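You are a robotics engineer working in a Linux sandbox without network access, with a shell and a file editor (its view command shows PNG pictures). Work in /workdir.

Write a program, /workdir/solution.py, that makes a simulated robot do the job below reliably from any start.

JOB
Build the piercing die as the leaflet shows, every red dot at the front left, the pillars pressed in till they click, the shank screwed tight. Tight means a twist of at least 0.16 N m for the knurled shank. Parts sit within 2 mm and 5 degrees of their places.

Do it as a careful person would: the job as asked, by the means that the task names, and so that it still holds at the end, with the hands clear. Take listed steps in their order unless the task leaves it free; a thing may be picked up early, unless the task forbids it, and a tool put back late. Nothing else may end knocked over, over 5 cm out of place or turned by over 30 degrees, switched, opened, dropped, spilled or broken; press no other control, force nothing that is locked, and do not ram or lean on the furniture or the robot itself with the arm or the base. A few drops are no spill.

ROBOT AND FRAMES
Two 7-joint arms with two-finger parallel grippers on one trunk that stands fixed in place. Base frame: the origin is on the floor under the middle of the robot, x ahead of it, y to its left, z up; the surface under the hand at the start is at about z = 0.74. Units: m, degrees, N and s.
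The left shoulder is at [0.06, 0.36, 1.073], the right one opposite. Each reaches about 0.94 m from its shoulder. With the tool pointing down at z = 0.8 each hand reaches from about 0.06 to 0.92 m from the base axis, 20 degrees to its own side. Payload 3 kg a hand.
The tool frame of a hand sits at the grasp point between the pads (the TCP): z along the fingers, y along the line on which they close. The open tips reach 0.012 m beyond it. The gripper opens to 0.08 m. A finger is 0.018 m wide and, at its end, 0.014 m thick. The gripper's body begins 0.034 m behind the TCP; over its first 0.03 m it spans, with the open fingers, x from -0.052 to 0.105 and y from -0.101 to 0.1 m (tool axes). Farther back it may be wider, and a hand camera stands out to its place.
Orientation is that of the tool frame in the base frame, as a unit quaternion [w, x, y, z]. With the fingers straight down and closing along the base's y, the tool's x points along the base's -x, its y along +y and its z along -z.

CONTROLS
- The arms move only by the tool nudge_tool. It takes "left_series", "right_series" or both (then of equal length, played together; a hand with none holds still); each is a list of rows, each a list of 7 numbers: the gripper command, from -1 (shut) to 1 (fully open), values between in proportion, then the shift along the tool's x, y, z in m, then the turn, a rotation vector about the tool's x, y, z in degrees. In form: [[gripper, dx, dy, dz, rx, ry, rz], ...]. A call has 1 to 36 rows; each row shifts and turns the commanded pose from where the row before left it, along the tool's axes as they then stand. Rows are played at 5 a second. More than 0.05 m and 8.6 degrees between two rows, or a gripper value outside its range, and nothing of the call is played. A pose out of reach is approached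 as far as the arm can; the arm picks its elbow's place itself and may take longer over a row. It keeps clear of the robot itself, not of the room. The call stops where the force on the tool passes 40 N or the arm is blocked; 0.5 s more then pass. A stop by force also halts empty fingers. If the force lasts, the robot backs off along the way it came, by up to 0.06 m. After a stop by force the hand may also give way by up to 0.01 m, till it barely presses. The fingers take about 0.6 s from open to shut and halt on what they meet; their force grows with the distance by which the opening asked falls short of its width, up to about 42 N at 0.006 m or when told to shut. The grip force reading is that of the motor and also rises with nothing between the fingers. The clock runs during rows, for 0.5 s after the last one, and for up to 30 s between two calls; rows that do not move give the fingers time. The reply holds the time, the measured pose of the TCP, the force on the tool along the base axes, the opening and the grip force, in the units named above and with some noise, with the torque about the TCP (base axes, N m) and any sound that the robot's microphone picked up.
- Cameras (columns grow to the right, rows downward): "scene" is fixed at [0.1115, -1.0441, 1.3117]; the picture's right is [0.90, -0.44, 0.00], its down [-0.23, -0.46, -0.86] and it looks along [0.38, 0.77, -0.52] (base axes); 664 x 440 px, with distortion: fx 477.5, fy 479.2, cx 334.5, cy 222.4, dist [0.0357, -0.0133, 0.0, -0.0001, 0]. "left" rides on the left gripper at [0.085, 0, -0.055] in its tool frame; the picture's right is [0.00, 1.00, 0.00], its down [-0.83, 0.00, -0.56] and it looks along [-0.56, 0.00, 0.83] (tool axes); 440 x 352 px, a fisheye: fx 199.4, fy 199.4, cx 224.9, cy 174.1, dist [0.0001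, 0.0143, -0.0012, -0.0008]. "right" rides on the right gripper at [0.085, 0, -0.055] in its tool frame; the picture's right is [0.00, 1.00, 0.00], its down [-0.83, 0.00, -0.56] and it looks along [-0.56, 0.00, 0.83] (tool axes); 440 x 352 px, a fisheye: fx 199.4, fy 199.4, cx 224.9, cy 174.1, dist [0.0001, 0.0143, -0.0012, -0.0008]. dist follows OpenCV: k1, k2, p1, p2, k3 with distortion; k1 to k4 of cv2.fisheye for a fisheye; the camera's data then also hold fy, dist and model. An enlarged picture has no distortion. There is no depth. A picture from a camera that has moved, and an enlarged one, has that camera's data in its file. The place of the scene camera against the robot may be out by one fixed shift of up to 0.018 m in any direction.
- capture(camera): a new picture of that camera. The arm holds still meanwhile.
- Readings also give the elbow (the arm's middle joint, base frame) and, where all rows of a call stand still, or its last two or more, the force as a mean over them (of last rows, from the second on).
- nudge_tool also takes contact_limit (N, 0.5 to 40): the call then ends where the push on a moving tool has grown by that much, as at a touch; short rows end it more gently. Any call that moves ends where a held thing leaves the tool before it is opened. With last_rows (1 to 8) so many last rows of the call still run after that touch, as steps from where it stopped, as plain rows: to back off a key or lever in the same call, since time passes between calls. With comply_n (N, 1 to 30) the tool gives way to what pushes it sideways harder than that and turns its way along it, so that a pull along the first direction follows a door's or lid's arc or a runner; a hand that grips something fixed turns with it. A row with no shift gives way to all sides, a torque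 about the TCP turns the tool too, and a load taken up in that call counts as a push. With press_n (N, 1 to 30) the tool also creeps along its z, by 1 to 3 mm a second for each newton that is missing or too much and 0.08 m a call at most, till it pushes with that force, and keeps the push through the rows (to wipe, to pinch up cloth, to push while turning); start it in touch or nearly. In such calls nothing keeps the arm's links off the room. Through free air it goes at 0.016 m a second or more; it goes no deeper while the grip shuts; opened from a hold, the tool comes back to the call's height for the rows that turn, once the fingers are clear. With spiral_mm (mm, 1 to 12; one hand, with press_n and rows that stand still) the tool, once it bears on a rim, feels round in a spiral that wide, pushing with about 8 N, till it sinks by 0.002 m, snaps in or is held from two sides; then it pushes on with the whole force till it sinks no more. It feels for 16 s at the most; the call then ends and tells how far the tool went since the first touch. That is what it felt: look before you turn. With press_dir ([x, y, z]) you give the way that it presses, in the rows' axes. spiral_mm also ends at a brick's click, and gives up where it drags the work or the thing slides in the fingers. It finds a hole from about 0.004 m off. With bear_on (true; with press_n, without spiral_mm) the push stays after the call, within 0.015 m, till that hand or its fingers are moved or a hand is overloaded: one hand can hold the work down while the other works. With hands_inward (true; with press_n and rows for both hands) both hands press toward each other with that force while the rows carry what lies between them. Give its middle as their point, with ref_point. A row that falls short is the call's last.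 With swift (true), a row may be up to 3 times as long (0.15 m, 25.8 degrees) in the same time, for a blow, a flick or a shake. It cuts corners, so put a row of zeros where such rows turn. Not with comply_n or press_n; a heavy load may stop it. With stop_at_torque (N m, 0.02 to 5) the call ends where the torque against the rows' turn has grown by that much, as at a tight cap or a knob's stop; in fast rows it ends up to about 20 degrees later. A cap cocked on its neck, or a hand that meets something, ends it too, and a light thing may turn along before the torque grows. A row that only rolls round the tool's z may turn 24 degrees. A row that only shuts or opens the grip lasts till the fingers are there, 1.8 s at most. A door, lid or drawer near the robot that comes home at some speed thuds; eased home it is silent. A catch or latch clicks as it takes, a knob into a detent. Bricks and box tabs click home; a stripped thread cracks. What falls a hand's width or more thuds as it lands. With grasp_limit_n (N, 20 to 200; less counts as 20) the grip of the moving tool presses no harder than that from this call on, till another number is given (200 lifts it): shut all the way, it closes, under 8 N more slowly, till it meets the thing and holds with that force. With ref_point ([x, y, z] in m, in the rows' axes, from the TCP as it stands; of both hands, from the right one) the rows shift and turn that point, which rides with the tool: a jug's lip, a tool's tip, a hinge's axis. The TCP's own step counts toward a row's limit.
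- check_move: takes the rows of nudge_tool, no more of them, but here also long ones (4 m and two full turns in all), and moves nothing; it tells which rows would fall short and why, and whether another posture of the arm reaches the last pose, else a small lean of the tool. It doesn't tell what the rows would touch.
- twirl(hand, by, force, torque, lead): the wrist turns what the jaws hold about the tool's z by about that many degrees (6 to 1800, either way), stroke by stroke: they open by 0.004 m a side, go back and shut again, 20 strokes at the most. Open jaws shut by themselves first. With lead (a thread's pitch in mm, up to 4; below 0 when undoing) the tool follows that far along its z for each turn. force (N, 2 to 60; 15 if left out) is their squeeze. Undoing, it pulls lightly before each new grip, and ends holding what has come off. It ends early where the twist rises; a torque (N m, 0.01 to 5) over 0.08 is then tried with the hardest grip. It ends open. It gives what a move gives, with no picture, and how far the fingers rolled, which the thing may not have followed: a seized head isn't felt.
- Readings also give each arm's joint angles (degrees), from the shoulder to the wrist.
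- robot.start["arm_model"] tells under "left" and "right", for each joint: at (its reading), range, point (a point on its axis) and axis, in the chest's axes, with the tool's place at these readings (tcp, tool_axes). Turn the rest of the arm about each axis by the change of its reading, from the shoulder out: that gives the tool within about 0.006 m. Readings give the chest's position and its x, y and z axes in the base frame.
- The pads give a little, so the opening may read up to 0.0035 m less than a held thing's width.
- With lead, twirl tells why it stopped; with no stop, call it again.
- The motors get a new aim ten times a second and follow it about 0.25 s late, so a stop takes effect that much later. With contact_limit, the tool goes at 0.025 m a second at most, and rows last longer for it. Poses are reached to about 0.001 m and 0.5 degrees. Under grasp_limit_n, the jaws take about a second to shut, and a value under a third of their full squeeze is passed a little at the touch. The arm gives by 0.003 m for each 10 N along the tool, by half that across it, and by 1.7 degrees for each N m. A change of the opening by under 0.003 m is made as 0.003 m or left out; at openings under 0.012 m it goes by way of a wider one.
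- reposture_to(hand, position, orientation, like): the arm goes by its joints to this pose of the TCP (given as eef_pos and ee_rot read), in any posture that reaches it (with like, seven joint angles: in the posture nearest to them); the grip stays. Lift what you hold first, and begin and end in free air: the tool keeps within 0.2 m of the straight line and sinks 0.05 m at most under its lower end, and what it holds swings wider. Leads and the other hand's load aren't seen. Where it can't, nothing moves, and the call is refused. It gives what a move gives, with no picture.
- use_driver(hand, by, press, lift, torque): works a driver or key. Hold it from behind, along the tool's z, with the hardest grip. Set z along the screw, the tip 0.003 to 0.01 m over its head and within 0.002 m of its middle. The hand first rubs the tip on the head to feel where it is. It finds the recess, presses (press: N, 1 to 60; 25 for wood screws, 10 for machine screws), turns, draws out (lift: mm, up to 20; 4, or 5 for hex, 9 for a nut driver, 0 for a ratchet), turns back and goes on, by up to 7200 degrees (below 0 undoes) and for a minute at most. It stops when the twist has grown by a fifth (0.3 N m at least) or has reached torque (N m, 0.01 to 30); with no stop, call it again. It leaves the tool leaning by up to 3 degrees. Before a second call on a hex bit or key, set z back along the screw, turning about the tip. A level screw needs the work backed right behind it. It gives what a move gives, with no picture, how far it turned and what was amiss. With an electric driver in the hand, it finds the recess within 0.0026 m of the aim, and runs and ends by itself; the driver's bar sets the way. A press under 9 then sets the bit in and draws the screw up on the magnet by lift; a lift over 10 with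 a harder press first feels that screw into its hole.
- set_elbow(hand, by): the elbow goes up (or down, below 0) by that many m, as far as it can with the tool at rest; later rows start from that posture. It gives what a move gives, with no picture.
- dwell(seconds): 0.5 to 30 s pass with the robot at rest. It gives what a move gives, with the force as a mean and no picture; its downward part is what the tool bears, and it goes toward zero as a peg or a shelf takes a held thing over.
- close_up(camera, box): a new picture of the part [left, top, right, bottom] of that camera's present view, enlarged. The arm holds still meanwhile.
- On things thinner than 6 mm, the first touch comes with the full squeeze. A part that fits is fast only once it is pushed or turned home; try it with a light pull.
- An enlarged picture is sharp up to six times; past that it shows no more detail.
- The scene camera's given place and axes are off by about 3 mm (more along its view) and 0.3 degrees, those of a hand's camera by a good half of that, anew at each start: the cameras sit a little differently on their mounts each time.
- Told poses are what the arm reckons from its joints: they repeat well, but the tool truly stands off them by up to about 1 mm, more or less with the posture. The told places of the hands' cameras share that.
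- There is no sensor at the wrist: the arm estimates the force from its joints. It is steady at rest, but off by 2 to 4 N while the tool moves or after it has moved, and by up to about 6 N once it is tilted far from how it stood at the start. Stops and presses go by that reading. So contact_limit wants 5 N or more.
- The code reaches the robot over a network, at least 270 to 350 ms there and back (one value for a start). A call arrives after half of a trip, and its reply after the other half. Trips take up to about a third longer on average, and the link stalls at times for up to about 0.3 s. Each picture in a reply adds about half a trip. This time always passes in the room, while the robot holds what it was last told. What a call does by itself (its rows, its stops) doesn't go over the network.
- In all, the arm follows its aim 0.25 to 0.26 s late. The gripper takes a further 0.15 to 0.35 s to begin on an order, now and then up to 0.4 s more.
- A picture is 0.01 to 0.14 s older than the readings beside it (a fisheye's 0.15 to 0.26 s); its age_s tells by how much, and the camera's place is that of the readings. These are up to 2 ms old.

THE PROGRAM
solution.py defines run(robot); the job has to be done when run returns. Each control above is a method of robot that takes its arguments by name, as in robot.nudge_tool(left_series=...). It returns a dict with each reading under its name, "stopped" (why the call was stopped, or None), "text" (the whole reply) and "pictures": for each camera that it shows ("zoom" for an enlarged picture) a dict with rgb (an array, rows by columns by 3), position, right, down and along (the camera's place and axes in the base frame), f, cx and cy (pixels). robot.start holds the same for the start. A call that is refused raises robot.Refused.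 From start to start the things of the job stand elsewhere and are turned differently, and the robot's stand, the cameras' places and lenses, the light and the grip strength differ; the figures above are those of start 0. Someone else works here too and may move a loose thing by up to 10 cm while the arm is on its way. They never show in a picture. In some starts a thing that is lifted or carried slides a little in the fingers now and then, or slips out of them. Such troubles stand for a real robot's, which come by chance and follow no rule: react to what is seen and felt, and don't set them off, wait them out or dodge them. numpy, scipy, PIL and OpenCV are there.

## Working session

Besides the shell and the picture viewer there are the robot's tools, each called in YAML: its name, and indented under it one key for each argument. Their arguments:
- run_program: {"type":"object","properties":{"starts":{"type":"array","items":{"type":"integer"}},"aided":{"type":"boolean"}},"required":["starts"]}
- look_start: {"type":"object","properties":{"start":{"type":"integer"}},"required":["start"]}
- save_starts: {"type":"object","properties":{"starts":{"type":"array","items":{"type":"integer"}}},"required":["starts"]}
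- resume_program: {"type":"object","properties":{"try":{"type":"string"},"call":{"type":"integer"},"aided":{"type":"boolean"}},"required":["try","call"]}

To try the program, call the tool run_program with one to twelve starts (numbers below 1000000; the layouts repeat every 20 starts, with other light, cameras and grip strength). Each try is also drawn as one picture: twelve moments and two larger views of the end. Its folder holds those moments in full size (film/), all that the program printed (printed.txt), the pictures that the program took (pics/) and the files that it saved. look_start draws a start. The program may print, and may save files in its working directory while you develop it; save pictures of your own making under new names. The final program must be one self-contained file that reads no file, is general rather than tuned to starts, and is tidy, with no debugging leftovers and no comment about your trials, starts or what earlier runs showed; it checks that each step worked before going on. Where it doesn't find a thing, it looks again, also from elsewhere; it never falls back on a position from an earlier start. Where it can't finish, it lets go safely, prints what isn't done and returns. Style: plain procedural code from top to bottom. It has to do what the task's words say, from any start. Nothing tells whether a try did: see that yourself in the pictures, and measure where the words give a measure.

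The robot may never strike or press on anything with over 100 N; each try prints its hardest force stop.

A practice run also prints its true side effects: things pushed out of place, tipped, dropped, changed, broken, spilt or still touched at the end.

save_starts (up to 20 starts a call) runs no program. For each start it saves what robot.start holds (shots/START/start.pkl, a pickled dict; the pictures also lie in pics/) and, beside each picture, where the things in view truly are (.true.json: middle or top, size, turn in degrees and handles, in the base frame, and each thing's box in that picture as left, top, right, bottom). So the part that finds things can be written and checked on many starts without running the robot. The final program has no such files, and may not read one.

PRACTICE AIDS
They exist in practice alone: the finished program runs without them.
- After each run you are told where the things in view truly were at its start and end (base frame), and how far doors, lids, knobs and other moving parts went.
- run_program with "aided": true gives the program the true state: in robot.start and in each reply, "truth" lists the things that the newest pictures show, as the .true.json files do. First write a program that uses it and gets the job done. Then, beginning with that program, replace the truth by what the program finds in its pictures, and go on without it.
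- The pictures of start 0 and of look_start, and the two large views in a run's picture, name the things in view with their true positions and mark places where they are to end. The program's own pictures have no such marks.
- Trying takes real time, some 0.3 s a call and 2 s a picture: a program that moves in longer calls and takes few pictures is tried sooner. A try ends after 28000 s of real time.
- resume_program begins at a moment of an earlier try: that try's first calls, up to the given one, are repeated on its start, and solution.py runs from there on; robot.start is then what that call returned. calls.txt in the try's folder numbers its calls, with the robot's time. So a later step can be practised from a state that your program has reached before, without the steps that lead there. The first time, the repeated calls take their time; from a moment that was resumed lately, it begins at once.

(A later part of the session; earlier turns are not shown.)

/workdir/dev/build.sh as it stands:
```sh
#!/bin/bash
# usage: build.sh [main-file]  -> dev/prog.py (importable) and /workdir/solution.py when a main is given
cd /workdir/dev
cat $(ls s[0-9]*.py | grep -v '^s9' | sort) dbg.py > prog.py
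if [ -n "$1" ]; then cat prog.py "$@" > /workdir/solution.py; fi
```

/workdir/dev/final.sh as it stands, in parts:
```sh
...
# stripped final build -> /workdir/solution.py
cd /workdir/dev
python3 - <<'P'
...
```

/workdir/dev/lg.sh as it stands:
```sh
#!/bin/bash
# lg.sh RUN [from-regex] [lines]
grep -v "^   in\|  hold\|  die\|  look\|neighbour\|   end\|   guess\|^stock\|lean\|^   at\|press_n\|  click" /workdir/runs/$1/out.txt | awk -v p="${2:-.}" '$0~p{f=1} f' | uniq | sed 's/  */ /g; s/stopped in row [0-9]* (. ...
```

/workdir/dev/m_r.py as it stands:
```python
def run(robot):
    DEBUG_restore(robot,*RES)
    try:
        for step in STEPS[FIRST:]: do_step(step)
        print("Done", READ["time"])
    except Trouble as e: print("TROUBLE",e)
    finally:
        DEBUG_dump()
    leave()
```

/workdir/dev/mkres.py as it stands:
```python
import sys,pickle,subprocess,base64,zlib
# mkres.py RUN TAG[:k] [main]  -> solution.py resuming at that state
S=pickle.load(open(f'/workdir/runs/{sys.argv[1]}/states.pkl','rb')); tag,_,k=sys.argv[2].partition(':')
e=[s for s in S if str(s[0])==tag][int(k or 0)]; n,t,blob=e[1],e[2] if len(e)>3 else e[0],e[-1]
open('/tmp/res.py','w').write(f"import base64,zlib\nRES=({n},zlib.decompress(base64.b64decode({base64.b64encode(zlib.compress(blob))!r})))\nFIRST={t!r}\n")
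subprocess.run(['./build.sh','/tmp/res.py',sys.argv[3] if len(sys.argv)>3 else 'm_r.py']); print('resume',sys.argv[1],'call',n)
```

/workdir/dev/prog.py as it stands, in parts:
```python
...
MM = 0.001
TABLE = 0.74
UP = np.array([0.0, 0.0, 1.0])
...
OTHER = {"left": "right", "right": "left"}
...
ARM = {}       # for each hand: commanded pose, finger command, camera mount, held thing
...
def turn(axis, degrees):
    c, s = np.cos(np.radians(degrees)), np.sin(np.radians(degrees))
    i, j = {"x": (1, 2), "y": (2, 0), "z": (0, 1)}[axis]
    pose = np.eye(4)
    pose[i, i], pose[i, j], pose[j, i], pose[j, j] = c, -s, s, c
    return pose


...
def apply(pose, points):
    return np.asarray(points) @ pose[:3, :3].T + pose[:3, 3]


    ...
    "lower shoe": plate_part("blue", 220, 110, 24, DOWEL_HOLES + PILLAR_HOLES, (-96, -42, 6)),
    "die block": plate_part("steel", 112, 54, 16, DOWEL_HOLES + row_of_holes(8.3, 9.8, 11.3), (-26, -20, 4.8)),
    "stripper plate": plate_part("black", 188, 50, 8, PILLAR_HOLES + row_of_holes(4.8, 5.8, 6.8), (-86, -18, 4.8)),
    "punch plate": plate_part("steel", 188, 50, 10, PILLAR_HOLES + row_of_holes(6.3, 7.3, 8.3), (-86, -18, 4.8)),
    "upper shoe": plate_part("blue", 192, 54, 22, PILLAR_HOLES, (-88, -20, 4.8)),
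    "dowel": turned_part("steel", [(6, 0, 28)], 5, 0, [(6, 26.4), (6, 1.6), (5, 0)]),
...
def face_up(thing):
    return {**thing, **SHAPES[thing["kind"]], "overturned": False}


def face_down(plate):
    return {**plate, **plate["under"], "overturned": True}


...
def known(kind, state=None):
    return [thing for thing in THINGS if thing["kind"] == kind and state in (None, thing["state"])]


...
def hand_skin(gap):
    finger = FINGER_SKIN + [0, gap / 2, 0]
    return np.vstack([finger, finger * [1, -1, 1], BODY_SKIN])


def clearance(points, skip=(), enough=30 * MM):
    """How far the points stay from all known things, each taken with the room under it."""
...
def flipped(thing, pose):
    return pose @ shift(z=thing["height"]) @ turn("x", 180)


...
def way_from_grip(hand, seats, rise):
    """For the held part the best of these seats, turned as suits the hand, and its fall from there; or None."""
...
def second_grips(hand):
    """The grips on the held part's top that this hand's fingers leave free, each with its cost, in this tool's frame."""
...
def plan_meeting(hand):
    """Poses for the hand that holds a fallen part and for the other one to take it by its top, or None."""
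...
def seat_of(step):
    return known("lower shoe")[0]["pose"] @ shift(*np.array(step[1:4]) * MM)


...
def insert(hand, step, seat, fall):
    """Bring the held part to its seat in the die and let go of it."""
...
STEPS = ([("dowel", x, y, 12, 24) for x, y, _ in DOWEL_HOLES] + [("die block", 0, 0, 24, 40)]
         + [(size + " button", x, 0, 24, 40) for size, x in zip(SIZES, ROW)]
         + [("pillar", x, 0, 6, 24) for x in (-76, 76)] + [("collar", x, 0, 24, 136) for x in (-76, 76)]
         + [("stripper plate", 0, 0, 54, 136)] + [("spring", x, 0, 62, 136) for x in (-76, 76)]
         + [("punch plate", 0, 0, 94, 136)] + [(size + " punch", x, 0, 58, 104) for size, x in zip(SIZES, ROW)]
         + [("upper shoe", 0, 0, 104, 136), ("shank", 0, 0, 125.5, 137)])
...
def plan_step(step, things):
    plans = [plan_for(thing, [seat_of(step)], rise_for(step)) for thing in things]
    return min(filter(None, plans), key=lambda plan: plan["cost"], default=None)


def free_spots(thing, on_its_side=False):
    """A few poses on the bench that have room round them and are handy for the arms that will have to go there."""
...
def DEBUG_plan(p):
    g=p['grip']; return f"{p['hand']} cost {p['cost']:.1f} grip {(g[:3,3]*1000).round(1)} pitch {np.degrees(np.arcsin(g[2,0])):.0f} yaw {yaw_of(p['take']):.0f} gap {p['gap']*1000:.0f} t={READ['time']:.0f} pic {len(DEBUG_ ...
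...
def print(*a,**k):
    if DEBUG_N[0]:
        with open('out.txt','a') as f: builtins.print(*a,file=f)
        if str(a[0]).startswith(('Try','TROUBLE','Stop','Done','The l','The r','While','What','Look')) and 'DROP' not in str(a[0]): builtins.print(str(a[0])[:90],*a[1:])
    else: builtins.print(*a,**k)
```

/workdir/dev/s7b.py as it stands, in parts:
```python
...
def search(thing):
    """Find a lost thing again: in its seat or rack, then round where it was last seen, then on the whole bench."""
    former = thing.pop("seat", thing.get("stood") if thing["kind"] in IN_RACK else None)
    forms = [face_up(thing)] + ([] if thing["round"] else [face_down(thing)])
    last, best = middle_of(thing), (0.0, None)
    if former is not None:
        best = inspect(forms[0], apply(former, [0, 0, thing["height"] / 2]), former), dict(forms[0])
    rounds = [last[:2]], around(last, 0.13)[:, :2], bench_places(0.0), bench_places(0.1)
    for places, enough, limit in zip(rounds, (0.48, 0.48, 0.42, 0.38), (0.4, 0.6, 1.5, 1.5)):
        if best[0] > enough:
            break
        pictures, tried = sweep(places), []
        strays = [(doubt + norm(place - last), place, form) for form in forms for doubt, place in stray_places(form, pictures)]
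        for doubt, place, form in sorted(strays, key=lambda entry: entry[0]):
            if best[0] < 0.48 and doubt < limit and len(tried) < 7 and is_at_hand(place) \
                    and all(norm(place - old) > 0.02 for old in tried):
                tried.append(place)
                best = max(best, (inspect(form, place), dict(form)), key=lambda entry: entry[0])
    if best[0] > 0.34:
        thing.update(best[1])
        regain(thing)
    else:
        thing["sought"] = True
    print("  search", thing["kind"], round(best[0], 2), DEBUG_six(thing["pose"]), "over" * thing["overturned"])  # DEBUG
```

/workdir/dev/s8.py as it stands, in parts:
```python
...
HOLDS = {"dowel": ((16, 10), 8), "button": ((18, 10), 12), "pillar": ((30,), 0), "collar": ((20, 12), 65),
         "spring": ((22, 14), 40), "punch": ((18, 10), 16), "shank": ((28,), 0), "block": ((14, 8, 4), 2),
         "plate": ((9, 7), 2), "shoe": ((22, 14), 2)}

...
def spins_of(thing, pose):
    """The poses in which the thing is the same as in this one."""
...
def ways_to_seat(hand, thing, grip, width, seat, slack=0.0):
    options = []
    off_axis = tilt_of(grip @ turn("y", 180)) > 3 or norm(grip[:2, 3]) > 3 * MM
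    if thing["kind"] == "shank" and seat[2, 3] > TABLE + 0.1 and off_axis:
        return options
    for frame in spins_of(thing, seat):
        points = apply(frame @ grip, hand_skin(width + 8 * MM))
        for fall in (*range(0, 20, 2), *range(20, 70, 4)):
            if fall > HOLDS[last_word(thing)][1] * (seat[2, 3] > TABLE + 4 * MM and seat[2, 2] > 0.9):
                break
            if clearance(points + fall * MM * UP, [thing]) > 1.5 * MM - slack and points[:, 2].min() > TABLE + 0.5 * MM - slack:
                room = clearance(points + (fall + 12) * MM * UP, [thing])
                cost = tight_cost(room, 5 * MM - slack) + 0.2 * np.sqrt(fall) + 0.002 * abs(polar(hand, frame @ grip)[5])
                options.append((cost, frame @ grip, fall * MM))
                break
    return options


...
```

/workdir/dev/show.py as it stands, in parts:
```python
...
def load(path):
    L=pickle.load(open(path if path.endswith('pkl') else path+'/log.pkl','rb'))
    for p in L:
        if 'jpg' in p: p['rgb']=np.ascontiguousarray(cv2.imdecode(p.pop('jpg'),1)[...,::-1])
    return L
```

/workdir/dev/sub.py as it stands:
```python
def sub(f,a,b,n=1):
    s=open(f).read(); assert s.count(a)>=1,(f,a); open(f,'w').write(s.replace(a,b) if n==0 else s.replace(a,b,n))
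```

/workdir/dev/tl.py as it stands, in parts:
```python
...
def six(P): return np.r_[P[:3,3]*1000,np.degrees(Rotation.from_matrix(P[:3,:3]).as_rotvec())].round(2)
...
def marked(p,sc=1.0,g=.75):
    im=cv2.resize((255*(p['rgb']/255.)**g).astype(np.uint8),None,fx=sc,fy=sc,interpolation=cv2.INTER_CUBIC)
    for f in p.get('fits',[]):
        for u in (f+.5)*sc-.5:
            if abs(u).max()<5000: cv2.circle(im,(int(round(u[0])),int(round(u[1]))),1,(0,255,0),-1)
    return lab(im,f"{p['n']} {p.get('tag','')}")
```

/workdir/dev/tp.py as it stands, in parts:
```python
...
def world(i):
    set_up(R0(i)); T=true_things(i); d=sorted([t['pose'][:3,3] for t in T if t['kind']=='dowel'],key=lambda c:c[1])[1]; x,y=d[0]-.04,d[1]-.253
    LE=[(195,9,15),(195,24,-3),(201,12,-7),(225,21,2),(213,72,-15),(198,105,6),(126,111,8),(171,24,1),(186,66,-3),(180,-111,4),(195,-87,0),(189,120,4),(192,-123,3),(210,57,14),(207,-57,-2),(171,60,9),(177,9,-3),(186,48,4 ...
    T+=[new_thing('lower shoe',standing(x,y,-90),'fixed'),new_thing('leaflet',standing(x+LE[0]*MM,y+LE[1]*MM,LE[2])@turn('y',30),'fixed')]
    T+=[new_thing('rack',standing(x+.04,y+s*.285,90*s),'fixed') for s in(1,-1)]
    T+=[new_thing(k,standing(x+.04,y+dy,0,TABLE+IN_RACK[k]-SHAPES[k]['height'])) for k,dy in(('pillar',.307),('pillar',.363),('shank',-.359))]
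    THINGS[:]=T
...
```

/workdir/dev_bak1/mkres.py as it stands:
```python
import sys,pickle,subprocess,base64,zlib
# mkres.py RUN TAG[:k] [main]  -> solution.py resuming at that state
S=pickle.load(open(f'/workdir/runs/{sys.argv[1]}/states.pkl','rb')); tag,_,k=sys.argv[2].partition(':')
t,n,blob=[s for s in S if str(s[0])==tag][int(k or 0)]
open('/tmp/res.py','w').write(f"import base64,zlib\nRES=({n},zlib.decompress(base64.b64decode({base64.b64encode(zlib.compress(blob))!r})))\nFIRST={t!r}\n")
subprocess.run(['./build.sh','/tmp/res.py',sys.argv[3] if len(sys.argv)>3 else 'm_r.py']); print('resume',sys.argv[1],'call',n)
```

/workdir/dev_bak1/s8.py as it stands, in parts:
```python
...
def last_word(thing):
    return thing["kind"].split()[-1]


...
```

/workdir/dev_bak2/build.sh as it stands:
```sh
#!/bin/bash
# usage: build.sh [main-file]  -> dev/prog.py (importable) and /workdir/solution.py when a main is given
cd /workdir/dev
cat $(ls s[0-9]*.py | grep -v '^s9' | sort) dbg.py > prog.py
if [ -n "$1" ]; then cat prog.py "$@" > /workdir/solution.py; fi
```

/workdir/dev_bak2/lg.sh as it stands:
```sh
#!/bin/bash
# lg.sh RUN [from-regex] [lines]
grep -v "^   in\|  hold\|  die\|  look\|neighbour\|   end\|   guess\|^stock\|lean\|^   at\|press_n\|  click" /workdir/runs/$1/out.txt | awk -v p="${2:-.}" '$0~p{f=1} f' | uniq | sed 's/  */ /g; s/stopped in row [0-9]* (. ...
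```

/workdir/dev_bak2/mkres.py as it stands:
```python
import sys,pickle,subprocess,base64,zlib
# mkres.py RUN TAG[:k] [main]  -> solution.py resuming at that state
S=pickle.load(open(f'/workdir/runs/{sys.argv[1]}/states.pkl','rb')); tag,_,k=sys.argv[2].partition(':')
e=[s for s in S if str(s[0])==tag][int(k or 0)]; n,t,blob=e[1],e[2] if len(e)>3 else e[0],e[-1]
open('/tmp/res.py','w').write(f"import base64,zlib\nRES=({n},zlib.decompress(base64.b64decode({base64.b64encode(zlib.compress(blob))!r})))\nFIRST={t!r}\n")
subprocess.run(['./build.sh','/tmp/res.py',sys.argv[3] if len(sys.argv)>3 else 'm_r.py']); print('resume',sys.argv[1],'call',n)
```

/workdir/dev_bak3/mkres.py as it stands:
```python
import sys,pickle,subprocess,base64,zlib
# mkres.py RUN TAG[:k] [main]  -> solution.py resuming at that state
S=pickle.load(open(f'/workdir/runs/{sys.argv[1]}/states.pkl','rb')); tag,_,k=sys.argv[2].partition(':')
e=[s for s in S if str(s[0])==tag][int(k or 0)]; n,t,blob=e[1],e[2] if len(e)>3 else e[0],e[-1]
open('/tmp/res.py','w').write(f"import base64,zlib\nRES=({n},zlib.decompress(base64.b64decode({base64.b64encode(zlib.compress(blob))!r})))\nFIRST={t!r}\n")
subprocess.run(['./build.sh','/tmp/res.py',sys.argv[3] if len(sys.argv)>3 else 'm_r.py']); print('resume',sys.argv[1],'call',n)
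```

```bash
cd /workdir/dev; cat > /tmp/tov.py <<'E'
import sys; sys.path.insert(0,'/workdir/dev')
from tp import *
for i in eval(sys.argv[1]):
  for kind in ('upper shoe','stripper plate','punch plate','die block'):
    world(i); t0=time.time()
    k=[s[0] for s in STEPS].index(kind)
    for step in STEPS[:k]:
        t=known(step[0],'loose')[0]; t['pose']=seat_of(step); t['state']='fitted'
    t=known(kind,'loose')[0]; t.update(face_down(t))
    x,y=known('lower shoe')[0]['pose'][:2,3]
    t['pose']=free_spots(t)[1]@turn('z',20)
    p=plan_step(STEPS[k],[t])
    print(i,kind,six(t['pose'])[:2],p and DEBUG_plan(p)[:-10],end=' ')
    if p:
        h=p['hand']; ARM[h].update(held=t,grip=inv(p['grip']),width=p['width']); t['state']='held'
        print('grips',len(second_grips(h)),end=' ')
        m=plan_meeting(h); print(m and (six(m[0]),six(m[1])),end=' ')
        if m:
            o=OTHER[h]; grip=inv(m[1])@m[0]@ARM[h]['grip']; ARM[h]['held']=None
            ARM[o].update(held=t,grip=flipped(t,grip),width=p['width']); t.update(face_up(t))
            print('grip2',six(inv(ARM[o]['grip']))[:3],round(np.degrees(np.arcsin(inv(ARM[o]['grip'])[2,0]))),end=' ')
            w=way_from_grip(o,free_spots(t),0.05); print('aside',w and six(w[0])[:2],end=' ')
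    print(round(time.time()-t0),flush=True)
E
export OMP_NUM_THREADS=1; (timeout 500 python3 /tmp/tov.py "[1,8]" > /tmp/tp0.txt 2>&1 &) ; timeout 500 python3 /tmp/tov.py "[3,12]" > /tmp/tp1.txt 2>&1; sleep 15; cat /tmp/tp0.txt /tmp/tp1.txt | sed 's/  */ /g; s/array//g' | cut -c1-290
```

```text
1 upper shoe [ 485. -610.] right cost 9.2 grip [ 0. 0. 33.] pitch 40 yaw -70 gap 72 grips 17 (([435. , -70. , 860. , -94.15, 94.15, 49.01]), ([435. , -44.25, 840.17, 95.51, 95.51, -47.62])) grip2 [-22. 0. 22.95] 32 aside [ 425. -160.] 2
1 stripper plate [425. 20.] None 0
1 punch plate [ 485. -700.] right cost 9.1 grip [ 0. 0. 18.] pitch 40 yaw -70 gap 68 grips 40 (([ 435. , -70. , 860. , -100.84, 100.84, 41.77]), ([435. , -44.25, 879.83, 88.65, 88.65, -54.33])) grip2 [22. 0. 15.95] 32 aside [ 425. -100.] 3
1 die block [465. 140.] right cost 6.7 grip [ 0. 0. 17.] pitch 40 yaw -160 gap 72 grips 57 (([435. , -70. , 820. , -94.15, 94.15, 49.01]), ([435. , -54.06, 843.48, 95.51, 95.51, -47.62])) grip2 [-22. 0. 16.95] 32 aside [425. 170.] 2
8 upper shoe [ 565. -600.] right cost 9.2 grip [ 0. 0. 33.] pitch 40 yaw 20 gap 72 grips 17 (([ 335. , -70. , 860. , -100.84, 100.84, 41.77]), ([335. , -44.25, 879.83, 88.65, 88.65, -54.33])) grip2 [22. 0. 22.95] 32 aside [325. -60.] 2
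8 stripper plate [325. 0.] None 0
8 punch plate [ 565. -600.] right cost 9.2 grip [ 0. 0. 18.] pitch 40 yaw 20 gap 68 grips 40 (([ 335. , -70. , 860. , -100.84, 100.84, 41.77]), ([335. , -48.08, 836. , 88.65, 88.65, -54.33])) grip2 [-22. 0. 15.95] 32 aside [ 325. -120.] 2
8 die block [ 585. -600.] right cost 6.2 grip [ 0. 0. 17.] pitch 40 yaw -70 gap 72 grips 57 (([375. , -70. , 820. , -94.15, 94.15, 49.01]), ([375. , -54.06, 843.48, 95.51, 95.51, -47.62])) grip2 [22. 0. 16.95] 32 aside [285. 0.] 2
3 upper shoe [ 535. -650.] right cost 10.4 grip [ 0. 0. 33.] pitch 40 yaw 110 gap 72 grips 17 (([ 485. , -70. , 860. , -100.84, 100.84, 41.77]), ([485. , -48.08, 836. , 88.65, 88.65, -54.33])) grip2 [22. -0. 22.95] 32 aside [475. 130.] 2
3 stripper plate [535. 10.] None 0
3 punch plate [535. 10.] right cost 9.2 grip [ 0. 0. 18.] pitch 40 yaw 110 gap 68 grips 40 (([ 485. , -70. , 860. , -100.84, 100.84, 41.77]), ([485. , -48.08, 836. , 88.65, 88.65, -54.33])) grip2 [22. -0. 15.95] 32 aside [475. 130.] 3
3 die block [ 535. -560.] right cost 6.4 grip [ 0. 0. 17.] pitch 40 yaw 20 gap 72 grips 57 (([525. , -70. , 820. , -94.15, 94.15, 49.01]), ([525. , -54.06, 843.48, 95.51, 95.51, -47.62])) grip2 [22. 0. 16.95] 32 aside [555. -50.] 2
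12 upper shoe [ 585. -610.] right cost 9.2 grip [ 0. 0. 33.] pitch 40 yaw -70 gap 72 grips 17 (([ 535. , -70. , 860. , -100.84, 100.84, 41.77]), ([535. , -48.08, 836. , 88.65, 88.65, -54.33])) grip2 [-22. 0. 22.95] 32 aside [ 505. -100.] 2
12 stripper plate [525. -40.] None 1
12 punch plate [525. -40.] right cost 9.2 grip [ 0. 0. 18.] pitch 40 yaw 110 gap 68 grips 40 (([ 535. , -70. , 860. , -100.84, 100.84, 41.77]), ([535. , -48.08, 836. , 88.65, 88.65, -54.33])) grip2 [22. 0. 15.95] 32 aside [485. 140.] 3
12 die block [525. 20.] right cost 6.2 grip [ 0. 0. 17.] pitch 40 yaw 110 gap 72 grips 57 (([535. , -70. , 820. , -94.15, 94.15, 49.01]), ([535. , -54.06, 843.48, 95.51, 95.51, -47.62])) grip2 [-22. 0. 16.95] 32 aside [485. 140.] 3
```

```bash
cd /workdir/dev; python3 - <<'E'
from sub import sub
sub('s8.py','"plate": ((9, 7), 2)','"plate": ((9, 7, 6), 2)')
E
./build.sh; OMP_NUM_THREADS=1 timeout 500 python3 /tmp/tov.py "[3]" | sed 's/  */ /g; s/array//g' | cut -c1-290; python3 - <<'E'
import pickle
for r,t in (('028_start401',1950),('028_start403',1300),('028_start407',1140),('028_start408',1500)):
    S=pickle.load(open(f'/workdir/runs/{r}/states.pkl','rb')); cnt={}
    out=[]
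    for s in S:
        k=cnt.get(s[0],0); cnt[s[0]]=k+1; R=pickle.loads(s[-1])[3]
        if t<R['time']<t+200: out.append((s[0],k,s[1],s[2],round(R['time'])))
    print(r,out)
E
```

```text
3 upper shoe [ 535. -650.] right cost 10.4 grip [ 0. 0. 33.] pitch 40 yaw 110 gap 72 grips 17 (([ 485. , -70. , 860. , -100.84, 100.84, 41.77]), ([485. , -48.08, 836. , 88.65, 88.65, -54.33])) grip2 [22. -0. 22.95] 32 aside [475. 130.] 2
3 stripper plate [535. 10.] right cost 9.2 grip [ 0. 0. 17.] pitch 40 yaw 110 gap 68 grips 41 (([ 485. , -70. , 860. , -100.84, 100.84, 41.77]), ([485. , -47.09, 835.91, 88.65, 88.65, -54.33])) grip2 [22. -0. 15.95] 32 aside [475. 130.] 3
3 punch plate [535. 10.] right cost 9.2 grip [ 0. 0. 18.] pitch 40 yaw 110 gap 68 grips 63 (([ 485. , -70. , 860. , -100.84, 100.84, 41.77]), ([485. , -48.08, 836. , 88.65, 88.65, -54.33])) grip2 [22. -0. 15.95] 32 aside [475. 130.] 4
3 die block [ 535. -560.] right cost 6.4 grip [ 0. 0. 17.] pitch 40 yaw 20 gap 72 grips 57 (([525. , -70. , 820. , -94.15, 94.15, 49.01]), ([525. , -54.06, 843.48, 95.51, 95.51, -47.62])) grip2 [22. 0. 16.95] 32 aside [555. -50.] 2
028_start401 [(17, 0, 899, 17, 1957), ('drop', 5, 907, 17, 1972), ('search', 7, 914, 17, 1986)]
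028_start403 [(10, 0, 603, 10, 1323), ('drop', 5, 611, 10, 1340), ('search', 5, 614, 10, 1353)]
028_start407 [('drop', 3, 493, 9, 1164), ('search', 3, 496, 9, 1174)]
028_start408 [(11, 0, 679, 11, 1531), ('seat', 11, 696, 11, 1578), (12, 0, 717, 12, 1612)]
```

```bash
cd /workdir/dev; python3 mkres.py 028_start403 search:5
```

```text
resume 028_start403 call 614
```

resume_program:
  try: "028_start403"
  call: 614

```text
start 403: the program ran to its end; ended at 2003 s after 274 calls; force stops 1, the hardest at 40 N; side effects: none; picture: runs/030_start403/film.png
truly, at the start (base frame, m): dowel middle [0.665, -0.037, 0.775], turned -90.0 degrees; stop collar middle [0.546, 0.102, 0.755], turned 42.0 degrees; pillar spring middle [0.468, -0.465, 0.756], turned -61.0 degrees; dowel middle [0.665, -0.083, 0.775], turned -90.0 degrees; stop collar middle [0.712, 0.141, 0.755], turned -79.0 degrees; pillar spring middle [0.504, -0.399, 0.756], turned 58.0 degrees; small die button middle [0.411, -0.03, 0.753], turned -68.0 degrees; small punch middle [0.456, -0.374, 0.768], turned -13.0 degrees; medium die button middle [0.444, -0.233, 0.753], turned 52.0 degrees; medium punch middle [0.545, -0.645, 0.768], turned 128.0 degrees; large die button middle [0.469, -0.076, 0.753], turned 165.0 degrees; large punch middle [0.75, -0.391, 0.768], turned 26.0 degrees; die block middle [0.542, -0.023, 0.748], turned -111.0 degrees; stripper plate middle [0.547, 0.212, 0.744], turned -176.0 degrees; punch plate middle [0.681, -0.816, 0.745], turned 156.0 degrees; upper die shoe middle [0.798, -0.631, 0.756], turned 71.0 degrees
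truly, at the end (base frame, m): dowel middle [0.636, -0.336, 0.766], turned -27.0 degrees; stop collar middle [0.625, -0.214, 0.779], turned 12.0 degrees; pillar spring middle [0.468, -0.465, 0.756], turned -61.0 degrees; dowel middle [0.61, -0.246, 0.766], turned 81.0 degrees; stop collar middle [0.625, -0.366, 0.779], turned -108.0 degrees; pillar spring middle [0.504, -0.399, 0.756], turned 58.0 degrees; small die button middle [0.625, -0.266, 0.777], turned -15.0 degrees; small punch middle [0.456, -0.374, 0.768], turned -13.0 degrees; medium die button middle [0.625, -0.29, 0.777], turned 128.0 degrees; medium punch middle [0.545, -0.645, 0.768], turned 128.0 degrees; large die button middle [0.624, -0.315, 0.777], turned 31.0 degrees; large punch middle [0.845, -0.459, 0.748], turned 178.0 degrees; die block middle [0.624, -0.29, 0.772], turned -90.0 degrees; stripper plate middle [0.485, -0.157, 0.744], turned -89.0 degrees; punch plate middle [0.681, -0.816, 0.745], turned 156.0 degrees; upper die shoe middle [0.798, -0.631, 0.756], turned 71.0 degrees
Trying again, as the large punch is not where it was.
Trying again, as there is no room to put the stripper plate down.
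Trying again, as there is no room to put the stripper plate down.
Trying again, as there is no room to put the stripper plate down.
Trying again, as there is no room to put the stripper plate down.
Trying again, as there is no room to put the stripper plate down.
Trying again, as there is no room to put the stripper plate down.
TROUBLE the stripper plate could not be brought to its place
While letting go: there is no room to put the stripper plate down.
```

```bash
cd /workdir/dev; grep -v "guess\|neighbour" ../runs/030_start403/out.txt | cut -c1-220 | head -70
```

```text
  reposture right [-39. -30.   0. 144.   0.  66. -39.] [-37. -30.  -1. 144.  -1.  66. -38.] [ 0.98  0.02 -0.12  0.11  0.   -0.23] 1380.7 None
  inspect [ 736. -289.  748.] 0.61 1387.8
  search stripper plate 0.61 [ 737.63 -291.4   740.      0.      0.    -83.4 ] over
take large punch right cost 0.0 grip [ 0.  0. 50.] pitch -0 yaw 0 gap 38 t=1388 pic 5
  size [0.09, 0.09, 0.15]
  look 0.09 [-4.6  -2.5  -0.02  0.    0.    0.  ]
Trying again, as the large punch is not where it was.
   at 1396.1 pic 6 [array([ 748.86, -391.71,  740.  ,    0.  ,    0.  ,    0.01])]
  inspect [ 844. -486.  750.] 0.32 1422.5
  inspect [ 745. -355.  758.] 0.18 1434.6
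  inspect [ 740. -313.  758.] 0.14 1449.6
  inspect [ 735. -270.  758.] 0.17 1464.9
  inspect [ 624. -317.  790.] 0.23 1481.0
  inspect [ 730. -228.  758.] 0.17 1496.5
  inspect [ 624. -265.  790.] 0.23 1512.5
  inspect [ 844. -486.  750.] 0.31 1598.2
  inspect [ 745. -355.  758.] 0.18 1610.2
  inspect [ 740. -313.  758.] 0.14 1633.3
  inspect [ 735. -270.  758.] 0.18 1656.6
  inspect [ 624. -317.  790.] 0.23 1679.2
  inspect [ 730. -228.  758.] 0.16 1702.9
  inspect [ 624. -265.  790.] 0.22 1726.2
  inspect [ 745. -355.  758.] 0.17 1823.7
  inspect [ 740. -313.  758.] 0.17 1838.6
  inspect [ 735. -270.  758.] 0.16 1853.5
  inspect [ 624. -317.  790.] 0.24 1869.7
  inspect [ 730. -228.  758.] 0.16 1884.4
  inspect [ 624. -265.  790.] 0.23 1901.1
  inspect [ 621. -791.  760.] 0.22 1918.9
  search large punch 0.32 [ 748.86 -391.71  740.      0.      0.      0.01] 
take stripper plate right cost 12.8 grip [22.  0. 17.] pitch 40 yaw -83 gap 68 t=1919 pic 131
  look 0.67 [ 0.39 -0.25  0.32  0.    0.    0.06]
  look 0.7 [-0.23 -0.05  0.15  0.    0.    0.01]
  hold 0.71 [-0.12 -0.22  0.02 -0.06 -0.18  0.06] 0.0498
hand over right [ 483.83  -70.    880.   -100.84  100.84   41.77] [  -0.      0.     -7.95   49.61   -0.   -173.03] 1943.2
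  slid? 0.33 0.63 [ 1.04  0.    1.32 -0.03 -9.03 -0.01]
  hold 0.63 [ 1.04  0.    1.32 -0.03 -9.03 -0.01] 0.0498
  reposture left [  32.   -3.    0.  136.   79.   44. -118.] [  28.   -2.    4.  136.   79.   45. -118.] [-0.01  0.56  0.08  0.17 -0.02  0.03] 1959.6 None
  reposture right [-39. -30.   0. 144.   0.  66. -39.] [-38. -30.  -1. 144.  -1.  66. -38.] [ 1.26 -0.04 -0.23  0.11  0.    0.11] 1982.0 None
  hold 0.56 [ 0.49  0.   -1.18 -0.07 -0.2   0.22] 0.0498
Trying again, as there is no room to put the stripper plate down.
   at 1982.0 pic 136 [array([ 748.86, -391.71,  740.  ,    0.  ,    0.  ,    0.01])]
Trying again, as there is no room to put the stripper plate down.
   at 1982.0 pic 136 [array([ 748.86, -391.71,  740.  ,    0.  ,    0.  ,    0.01])]
Trying again, as there is no room to put the stripper plate down.
   at 1982.0 pic 136 [array([ 748.86, -391.71,  740.  ,    0.  ,    0.  ,    0.01])]
Trying again, as there is no room to put the stripper plate down.
   at 1982.0 pic 136 [array([ 748.86, -391.71,  740.  ,    0.  ,    0.  ,    0.01])]
Trying again, as there is no room to put the stripper plate down.
   at 1982.0 pic 136 [array([ 748.86, -391.71,  740.  ,    0.  ,    0.  ,    0.01])]
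Trying again, as there is no room to put the stripper plate down.
   at 1982.0 pic 136 [array([ 748.86, -391.71,  740.  ,    0.  ,    0.  ,    0.01])]
TROUBLE the stripper plate could not be brought to its place
While letting go: there is no room to put the stripper plate down.
```

```bash
cd /workdir/dev; cat ins.py mix.py idx.py; python3 idx.py 030_start403 1405 1424; grep -n "guess" ../runs/030_start403/out.txt | sed -n 7,20p; python3 - <<'E'
import sys; sys.path.insert(0,'/workdir/dev')
from tl import *
L=load('/workdir/runs/030_start403')
P=[p for p in L if 1405<p['time']<1424]
print([(p['n'],p['time']) for p in P])
ims=[cv2.resize(marked(p),(500,500)) for p in P[-3:]]
cv2.imwrite('/tmp/a.png',np.hstack(ims)[...,::-1])
E
```

```text
from tl import *
# ins.py RUN t0 t1 [tagprefix] [cols] [scale] : marked pictures in a time span
L=load('/workdir/runs/'+sys.argv[1]); t0,t1=float(sys.argv[2]),float(sys.argv[3]); pre=sys.argv[4] if len(sys.argv)>4 else ''
P=[p for p in L if t0<=p['time']<=t1 and str(p.get('tag','')).startswith(pre)][:24]
tile([marked(p,float(sys.argv[6]) if len(sys.argv)>6 else .7) for p in P],int(sys.argv[5]) if len(sys.argv)>5 else 5)
from tl import *
# mix.py cols scale RUN idx RUN idx ...
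ims=[]
for run,idx in zip(sys.argv[3::2],sys.argv[4::2]):
    L=pickle.load(open(f'/workdir/runs/{run}/log.pkl','rb'))
    for i in eval(idx):
        p=L[i]; p['rgb']=np.ascontiguousarray(cv2.imdecode(p['jpg'],1)[...,::-1]); ims.append(marked(p,float(sys.argv[2])))
tile(ims,int(sys.argv[1]))
import sys,pickle
L=pickle.load(open(f'/workdir/runs/{sys.argv[1]}/log.pkl','rb'))
print([(p['n'],round(p['time']),str(p.get('tag'))[:4]) for p in L if float(sys.argv[2])<=p['time']<=float(sys.argv[3])])
[(8, 1406, 'None'), (9, 1406, 'None'), (10, 1408, 'None'), (11, 1408, 'None'), (12, 1412, 'None'), (13, 1412, 'None'), (14, 1415, 'None'), (15, 1415, 'None'), (16, 1418, 'None'), (17, 1420, 'None'), (18, 1422, 'insp')]
15:   guess 0.32 0.51 [ 843.8 -459.5  748. ] [-0.02 -1.    0.08]
16:   guess 0.32 0.51 [ 843.8 -459.5  748. ] [-0.02 -1.    0.08]
17:   guess 0.32 0.51 [ 843.8 -459.5  748.1] [-0.02 -1.    0.08]
18:   guess 0.11 0.08 [ 835.1 -516.3  749.3] [-0.25 -0.96  0.1 ]
19:   guess 0.11 0.08 [ 833.7 -515.1  751.9] [-0.22 -0.97  0.12]
20:   guess 0.32 0.51 [ 843.8 -459.5  748. ] [-0.02 -1.    0.08]
21:   guess 0.32 0.51 [ 843.8 -459.5  748. ] [-0.02 -1.    0.08]
22:   guess 0.15 0.5 [ 844.5 -460.1  746.5] [ 0.09  0.99 -0.14]
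23:   guess 0.22 0.6 [ 872.7 -446.4  764.6] [ 0.09 -0.05  0.99]
25:   guess 0.12 0.5 [ 743.5 -357.6  742.3] [ 0.11 -0.99 -0.01]
26:   guess 0.14 0.5 [ 743.6 -357.5  742.5] [ 0.12 -0.99 -0.02]
27:   guess 0.12 0.5 [ 744.8 -357.5  742.4] [ 0.11 -0.99 -0.01]
28:   guess 0.12 0.5 [ 745.2 -357.3  742.3] [ 0.13 -0.99 -0.02]
29:   guess 0.09 0.41 [ 748.8 -367.4  752.2] [0.99 0.1  0.11]
[(8, 1405.5), (9, 1405.5), (10, 1408.2), (11, 1408.2), (12, 1411.5), (13, 1411.5), (14, 1415.4), (15, 1415.4), (16, 1417.9), (17, 1420.2), (18, 1422.5)]
```

View /tmp/a.png

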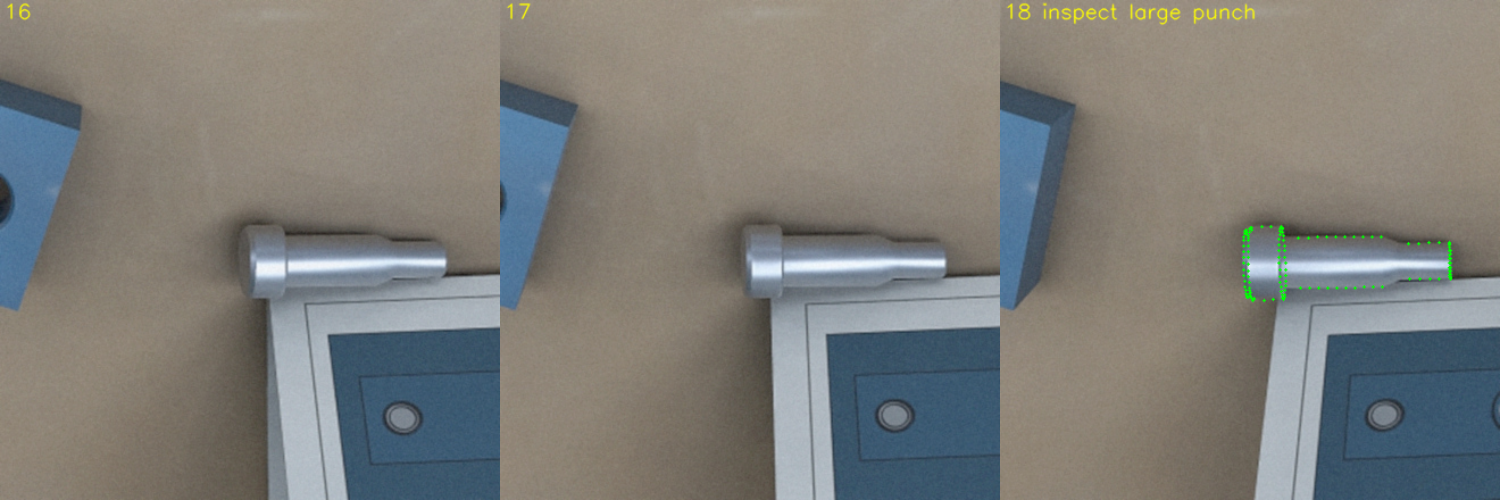

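```bash
cd /workdir/dev; python3 - <<'E'
from sub import sub
sub('s7b.py','if best[0] > 0.34:','if best[0] > 0.29:')
sub('s8.py','''    for frame in spins_of(thing, seat):
        points = apply(frame @ grip, hand_skin(width + 8 * MM))
        for fall in (*range(0, 20, 2), *range(20, 70, 4)):
            if fall > HOLDS[last_word(thing)][1] * (seat[2, 3] > TABLE + 4 * MM and seat[2, 2] > 0.9):
                break
            if clearance(points + fall * MM * UP, [thing]) > 1.5 * MM - slack and points[:, 2].min() > TABLE + 0.5 * MM - slack:
''','''    in_die = seat[2, 3] > TABLE + 4 * MM and seat[2, 2] > 0.9
    deepest = HOLDS[last_word(thing)][1] if in_die else 6 * (slack > 0)
    for frame in spins_of(thing, seat):
        points = apply(frame @ grip, hand_skin(width + 8 * MM))
        for fall in (fall for fall in (*range(0, 20, 2), *range(20, 70, 4)) if fall <= deepest):
            raised = points + fall * MM * UP
            if clearance(raised, [thing]) > 1.5 * MM - slack and raised[:, 2].min() > TABLE + 0.5 * MM - slack:
''')
E
python3 mkres.py 028_start403 search:5
```

```text
resume 028_start403 call 614
```

resume_program:
  try: "028_start403"
  call: 614

```text
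start 403: the program ran to its end; ended at 2822 s after 651 calls; force stops 0; side effects: none; picture: runs/031_start403/film.png
truly, at the start (base frame, m): dowel middle [0.665, -0.037, 0.775], turned -90.0 degrees; stop collar middle [0.546, 0.102, 0.755], turned 42.0 degrees; pillar spring middle [0.468, -0.465, 0.756], turned -61.0 degrees; dowel middle [0.665, -0.083, 0.775], turned -90.0 degrees; stop collar middle [0.712, 0.141, 0.755], turned -79.0 degrees; pillar spring middle [0.504, -0.399, 0.756], turned 58.0 degrees; small die button middle [0.411, -0.03, 0.753], turned -68.0 degrees; small punch middle [0.456, -0.374, 0.768], turned -13.0 degrees; medium die button middle [0.444, -0.233, 0.753], turned 52.0 degrees; medium punch middle [0.545, -0.645, 0.768], turned 128.0 degrees; large die button middle [0.469, -0.076, 0.753], turned 165.0 degrees; large punch middle [0.75, -0.391, 0.768], turned 26.0 degrees; die block middle [0.542, -0.023, 0.748], turned -111.0 degrees; stripper plate middle [0.547, 0.212, 0.744], turned -176.0 degrees; punch plate middle [0.681, -0.816, 0.745], turned 156.0 degrees; upper die shoe middle [0.798, -0.631, 0.756], turned 71.0 degrees
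truly, at the end (base frame, m): stop collar middle [0.625, -0.214, 0.779], turned 12.0 degrees; pillar spring middle [0.624, -0.366, 0.818], turned -31.0 degrees; stop collar middle [0.625, -0.366, 0.779], turned -108.0 degrees; pillar spring middle [0.625, -0.214, 0.818], turned 73.0 degrees; small die button middle [0.625, -0.266, 0.777], turned -15.0 degrees; medium die button middle [0.625, -0.29, 0.777], turned 128.0 degrees; large die button middle [0.624, -0.315, 0.777], turned 31.0 degrees; large punch middle [0.625, -0.315, 0.825], turned -53.0 degrees; die block middle [0.624, -0.29, 0.772], turned -90.0 degrees; stripper plate middle [0.626, -0.29, 0.798], turned -90.0 degrees; punch plate middle [0.625, -0.289, 0.839], turned -90.0 degrees; upper die shoe middle [0.625, -0.29, 0.86], turned -90.0 degrees; guide pillar middle [0.625, -0.214, 0.811], turned -120.0 degrees; guide pillar middle [0.625, -0.366, 0.811], turned 104.0 degrees; knurled shank middle [0.625, -0.29, 0.892], turned -68.0 degrees
Trying again, as the large punch is not where it was.
Done 2814.2
```

```bash
cd /workdir/dev; ./lg.sh 031_start403 . 100 170 | grep -v "inspect\|reposture\|size\|ripple"; grep "  dot" ../runs/031_start403/out.txt
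```

```text
 search stripper plate 0.6 [ 737.55 -291.15 740. 0. 0. -83.47] over
take large punch right cost 0.0 grip [ 0. 0. 50.] pitch -0 yaw 0 gap 38 t=1388 pic 5
Trying again, as the large punch is not where it was.
 search large punch 0.32 [ 843.75 -430.9 745.01 64.75 64.63 -72.2 ] 
take stripper plate right cost 13.0 grip [22. 0. 17.] pitch 40 yaw -83 gap 68 t=1918 pic 131
hand over right [ 483.83 -70. 880. -100.84 100.84 41.77] [ 0. -0. -7.95 49.61 -0. -173.03] 1942.6
 slid? 0.32 0.63 [ 1.05 0.01 1.43 -0.1 -9.33 0.07]
set down stripper plate [473.83 -80.69 740. 0. -0. -90. ] 1981.4
take stripper plate right cost 2.3 grip [22. 0. 13.] pitch -0 yaw 90 gap 68 t=1996 pic 137
 dot [ True True] [ 0.39 -0.1 ]
put ('stripper plate', 0, 0, 54, 136) right 90 0.0 2021.2 140
 after stripper plate 0.65 [0.36 0.43 0.69]
take spring right cost 1.2 grip [ 0. 0. 22.] pitch -0 yaw -0 gap 48 t=2072 pic 146
put ('spring', -76, 0, 62, 136) right 15 0.02 2092.7 150
 after spring 0.36 [ 1.68 -0.84 -4.19]
take spring right cost 1.3 grip [ 0. 0. 22.] pitch -0 yaw -30 gap 48 t=2134 pic 156
put ('spring', 76, 0, 62, 136) right 0 0.02 2151.8 160
 after spring 0.45 [ 1.46 -0.04 -3.76]
take punch plate right cost 0.9 grip [ 0. 0. 14.1] pitch -8 yaw -24 gap 68 t=2194 pic 166
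 dot [ True True] [ 0.57 -0.07]
put ('punch plate', 0, 0, 94, 136) right 90 0.0 2210.1 169
 after punch plate 0.64 [0.69 0.01 0.61]
take small punch right cost 1.2 grip [ 0. 0. 50.] pitch -0 yaw 0 gap 34 t=2260 pic 175
put ('small punch', -24, 0, 58, 104) right 45 0.01 2281.2 178
 after small punch 0.45 [-0.02 -0.08 -0.78]
take medium punch right cost 0.9 grip [ 0. 0. 50.] pitch -0 yaw -30 gap 36 t=2316 pic 184
put ('medium punch', 0, 0, 58, 104) right 90 0.01 2338.6 187
 after medium punch 0.62 [ 0.09 0.2 -0.69]
drag large punch right [ 847.04 -458.74 772.67 0. 156. 0. ] [-0.0001 -0.03 0. ] 2375.1
 2398.3 right {'contact_limit': 7} err [ 1.6 -0.2 4.5] [ 0.1 -0.4 0.1] F [-1.9, -1.3, 1.8] w 0.0 q [-14 61 8 78 -8 17 -4]  F changed by as much as was {}
 search large punch 0.7 [ 822.88 -435.08 745.01 86.19 47.81 -96.11] 
take large punch right cost 3.2 grip [-9.7 0. 28. ] pitch -60 yaw -122 gap 32 t=2416 pic 199
set down large punch [506.48 -23.94 745.01 -4.04 83.7 4.51] 2438.2
 2454.5 right {'contact_limit': 7} err [ 0.5 -0.1 2.7] [-0. 0.2 -0.5] F [-1.0, 1.1, 2.0] w 0.0128 q [13 48 22 99 -7 58 30]  F changed by as much as was {}
take large punch right cost 0.1 grip [-6.8 0. 28. ] pitch -90 yaw 6 gap 32 t=2458 pic 203
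hand over right [484.18 -70. 820. -94.15 94.15 49.01] [ -0. 0. 55. 180. -0. -0.] 2471.4
set down large punch [474.18 128.74 740. 0. 0. 150. ] 2504.2
 2514.3 left {'contact_limit': 7} err [1.4 0.1 2.2] [-0.2 0. 0. ] F [0.7, 2.5, 1.7] w 0.0189 q [ 62 24 -28 139 30 23 -22]  F changed by as much as was a {}
take large punch right cost 0.9 grip [ 0. 0. 50.] pitch -0 yaw 45 gap 38 t=2518 pic 209
put ('large punch', 25, 0, 58, 104) right 90 0.01 2545.0 212
 after large punch 0.57 [-0.3 0.07 0.12]
take upper shoe right cost 2.5 grip [ 0. 0. 20.] pitch -0 yaw -109 gap 72 t=2585 pic 218
 dot [ True True] [ 0.42 -0.23]
put ('upper shoe', 0, 0, 104, 136) right 90 0.0 2607.0 221
 after upper shoe 0.57 [-0.13 -0.18 0.31]
take shank right cost 0.1 grip [ 0. 0. 36.] pitch -0 yaw -30 gap 48 t=2648 pic 227
put ('shank', 0, 0, 125.5, 137) right 0 0.0 2674.0 230
 twirl : 0.2 | stops so far: 1, the hardest at 40 N | fingers rolled: 990.0 | strokes: 7 [ 624.31 -290.99 904.44] [-0.8 0.8 1.7]
 twirl : 0.0 | stops so far: 1, the hardest at 40 N | fingers rolled: 451.0 | strokes: 5 | stopped: the twist at the wrist rose to the torque asked for [ 624.31 -290.49 9
 after shank 0.62 [ 0.87 -0.44 -0.77]
Done 2814.2
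  dot [ True  True] [ 0.39 -0.1 ]
  dot [ True  True] [ 0.57 -0.07]
  dot [ True  True] [ 0.42 -0.23]
```

View /workdir/runs/031_start403/film.png

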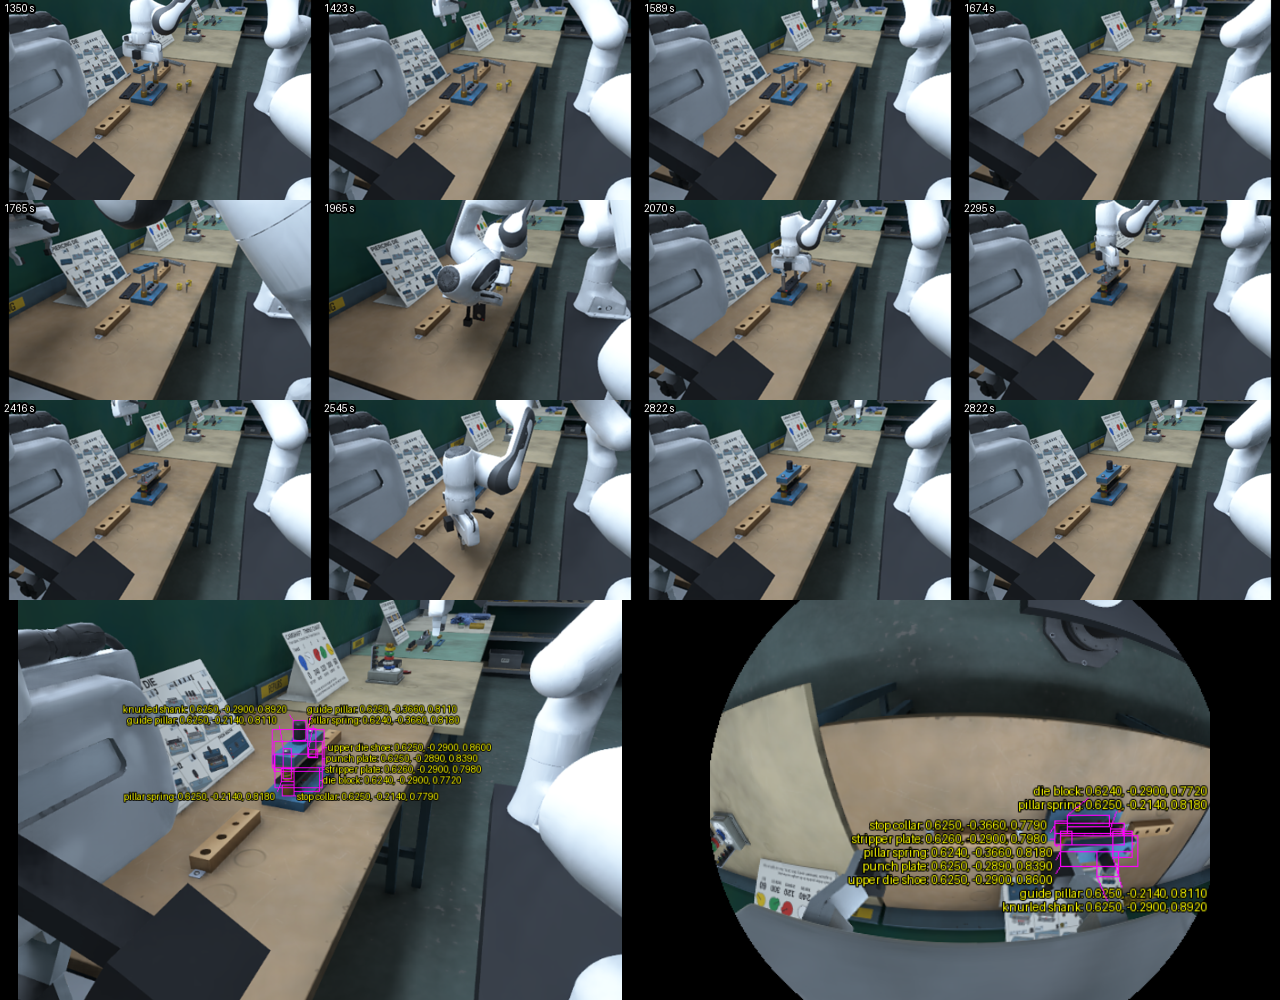

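```bash
cd /workdir/dev; python3 mkres.py 028_start401 search:7
```

```text
resume 028_start401 call 914
```

resume_program:
  try: "028_start401"
  call: 914

```text
start 401: the program ran to its end; ended at 2332 s after 101 calls; force stops 0; side effects: none; picture: runs/032_start401/film.png
truly, at the start (base frame, m): dowel middle [0.615, 0.063, 0.775], turned -90.0 degrees; stop collar middle [0.7, -0.015, 0.755], turned -149.0 degrees; pillar spring middle [0.702, -0.68, 0.756], turned 122.0 degrees; dowel middle [0.615, 0.017, 0.775], turned -90.0 degrees; stop collar middle [0.612, 0.343, 0.755], turned 58.0 degrees; pillar spring middle [0.791, -0.474, 0.756], turned 80.0 degrees; small die button middle [0.473, -0.171, 0.753], turned 93.0 degrees; small punch middle [0.681, -0.062, 0.768], turned -172.0 degrees; medium die button middle [0.369, -0.497, 0.753], turned 87.0 degrees; medium punch middle [0.676, -0.155, 0.768], turned -177.0 degrees; large die button middle [0.45, -0.215, 0.753], turned -49.0 degrees; large punch middle [0.367, -0.446, 0.768], turned 114.0 degrees; die block middle [0.546, 0.038, 0.748], turned 93.0 degrees; stripper plate middle [0.415, -0.034, 0.744], turned -98.0 degrees; punch plate middle [0.425, -0.463, 0.745], turned -92.0 degrees; upper die shoe middle [0.51, -0.426, 0.756], turned -98.0 degrees
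truly, at the end (base frame, m): dowel middle [0.56, -0.146, 0.766], turned 0.0 degrees; stop collar middle [0.575, -0.114, 0.779], turned -175.0 degrees; pillar spring middle [0.574, -0.114, 0.818], turned -51.0 degrees; dowel middle [0.586, -0.236, 0.766], turned 15.0 degrees; stop collar middle [0.575, -0.266, 0.779], turned 13.0 degrees; pillar spring middle [0.574, -0.266, 0.818], turned 64.0 degrees; small die button middle [0.575, -0.166, 0.777], turned 117.0 degrees; small punch middle [0.575, -0.166, 0.826], turned -157.0 degrees; medium punch middle [0.575, -0.19, 0.826], turned 102.0 degrees; large die button middle [0.575, -0.215, 0.777], turned -22.0 degrees; large punch middle [0.575, -0.215, 0.826], turned -141.0 degrees; die block middle [0.575, -0.19, 0.772], turned -90.0 degrees; stripper plate middle [0.575, -0.19, 0.798], turned -90.0 degrees; punch plate middle [0.575, -0.19, 0.839], turned -90.0 degrees; upper die shoe middle [0.455, -0.228, 0.756], turned -88.0 degrees; guide pillar middle [0.575, -0.114, 0.811], turned -104.0 degrees
Trying again, as there is no way to grip the upper shoe.
Trying again, as there is no way to grip the upper shoe.
Trying again, as there is no way to grip the upper shoe.
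Trying again, as there is no way to grip the upper shoe.
Trying again, as there is no way to grip the upper shoe.
Trying again, as there is no way to grip the upper shoe.
Trying again, as there is no way to grip the upper shoe.
TROUBLE the upper shoe could not be brought to its place
```

```bash
cd /workdir/dev; ./lg.sh 032_start401 . 10 170; python3 ins.py 032_start401 1980 2040 inspect 2 1.0
```

```text
 inspect [ 575. -191. 855.] 0.18 2016.0
 inspect [ 453. -228. 772.] 0.61 2055.2
 search upper shoe 0.61 [ 455.25 -228.55 740. 0. 0. -87.74] over
Trying again, as there is no way to grip the upper shoe.
 inspect [ 454. -229. 772.] 0.61 2098.8
 search upper shoe 0.61 [ 455.16 -228.37 740. 0. 0. -87.73] over
Trying again, as there is no way to grip the upper shoe.
 inspect [ 454. -229. 772.] 0.61 2143.0
 search upper shoe 0.61 [ 455.07 -228.63 740. 0. 0. -87.73] over
Trying again, as there is no way to grip the upper shoe.
```

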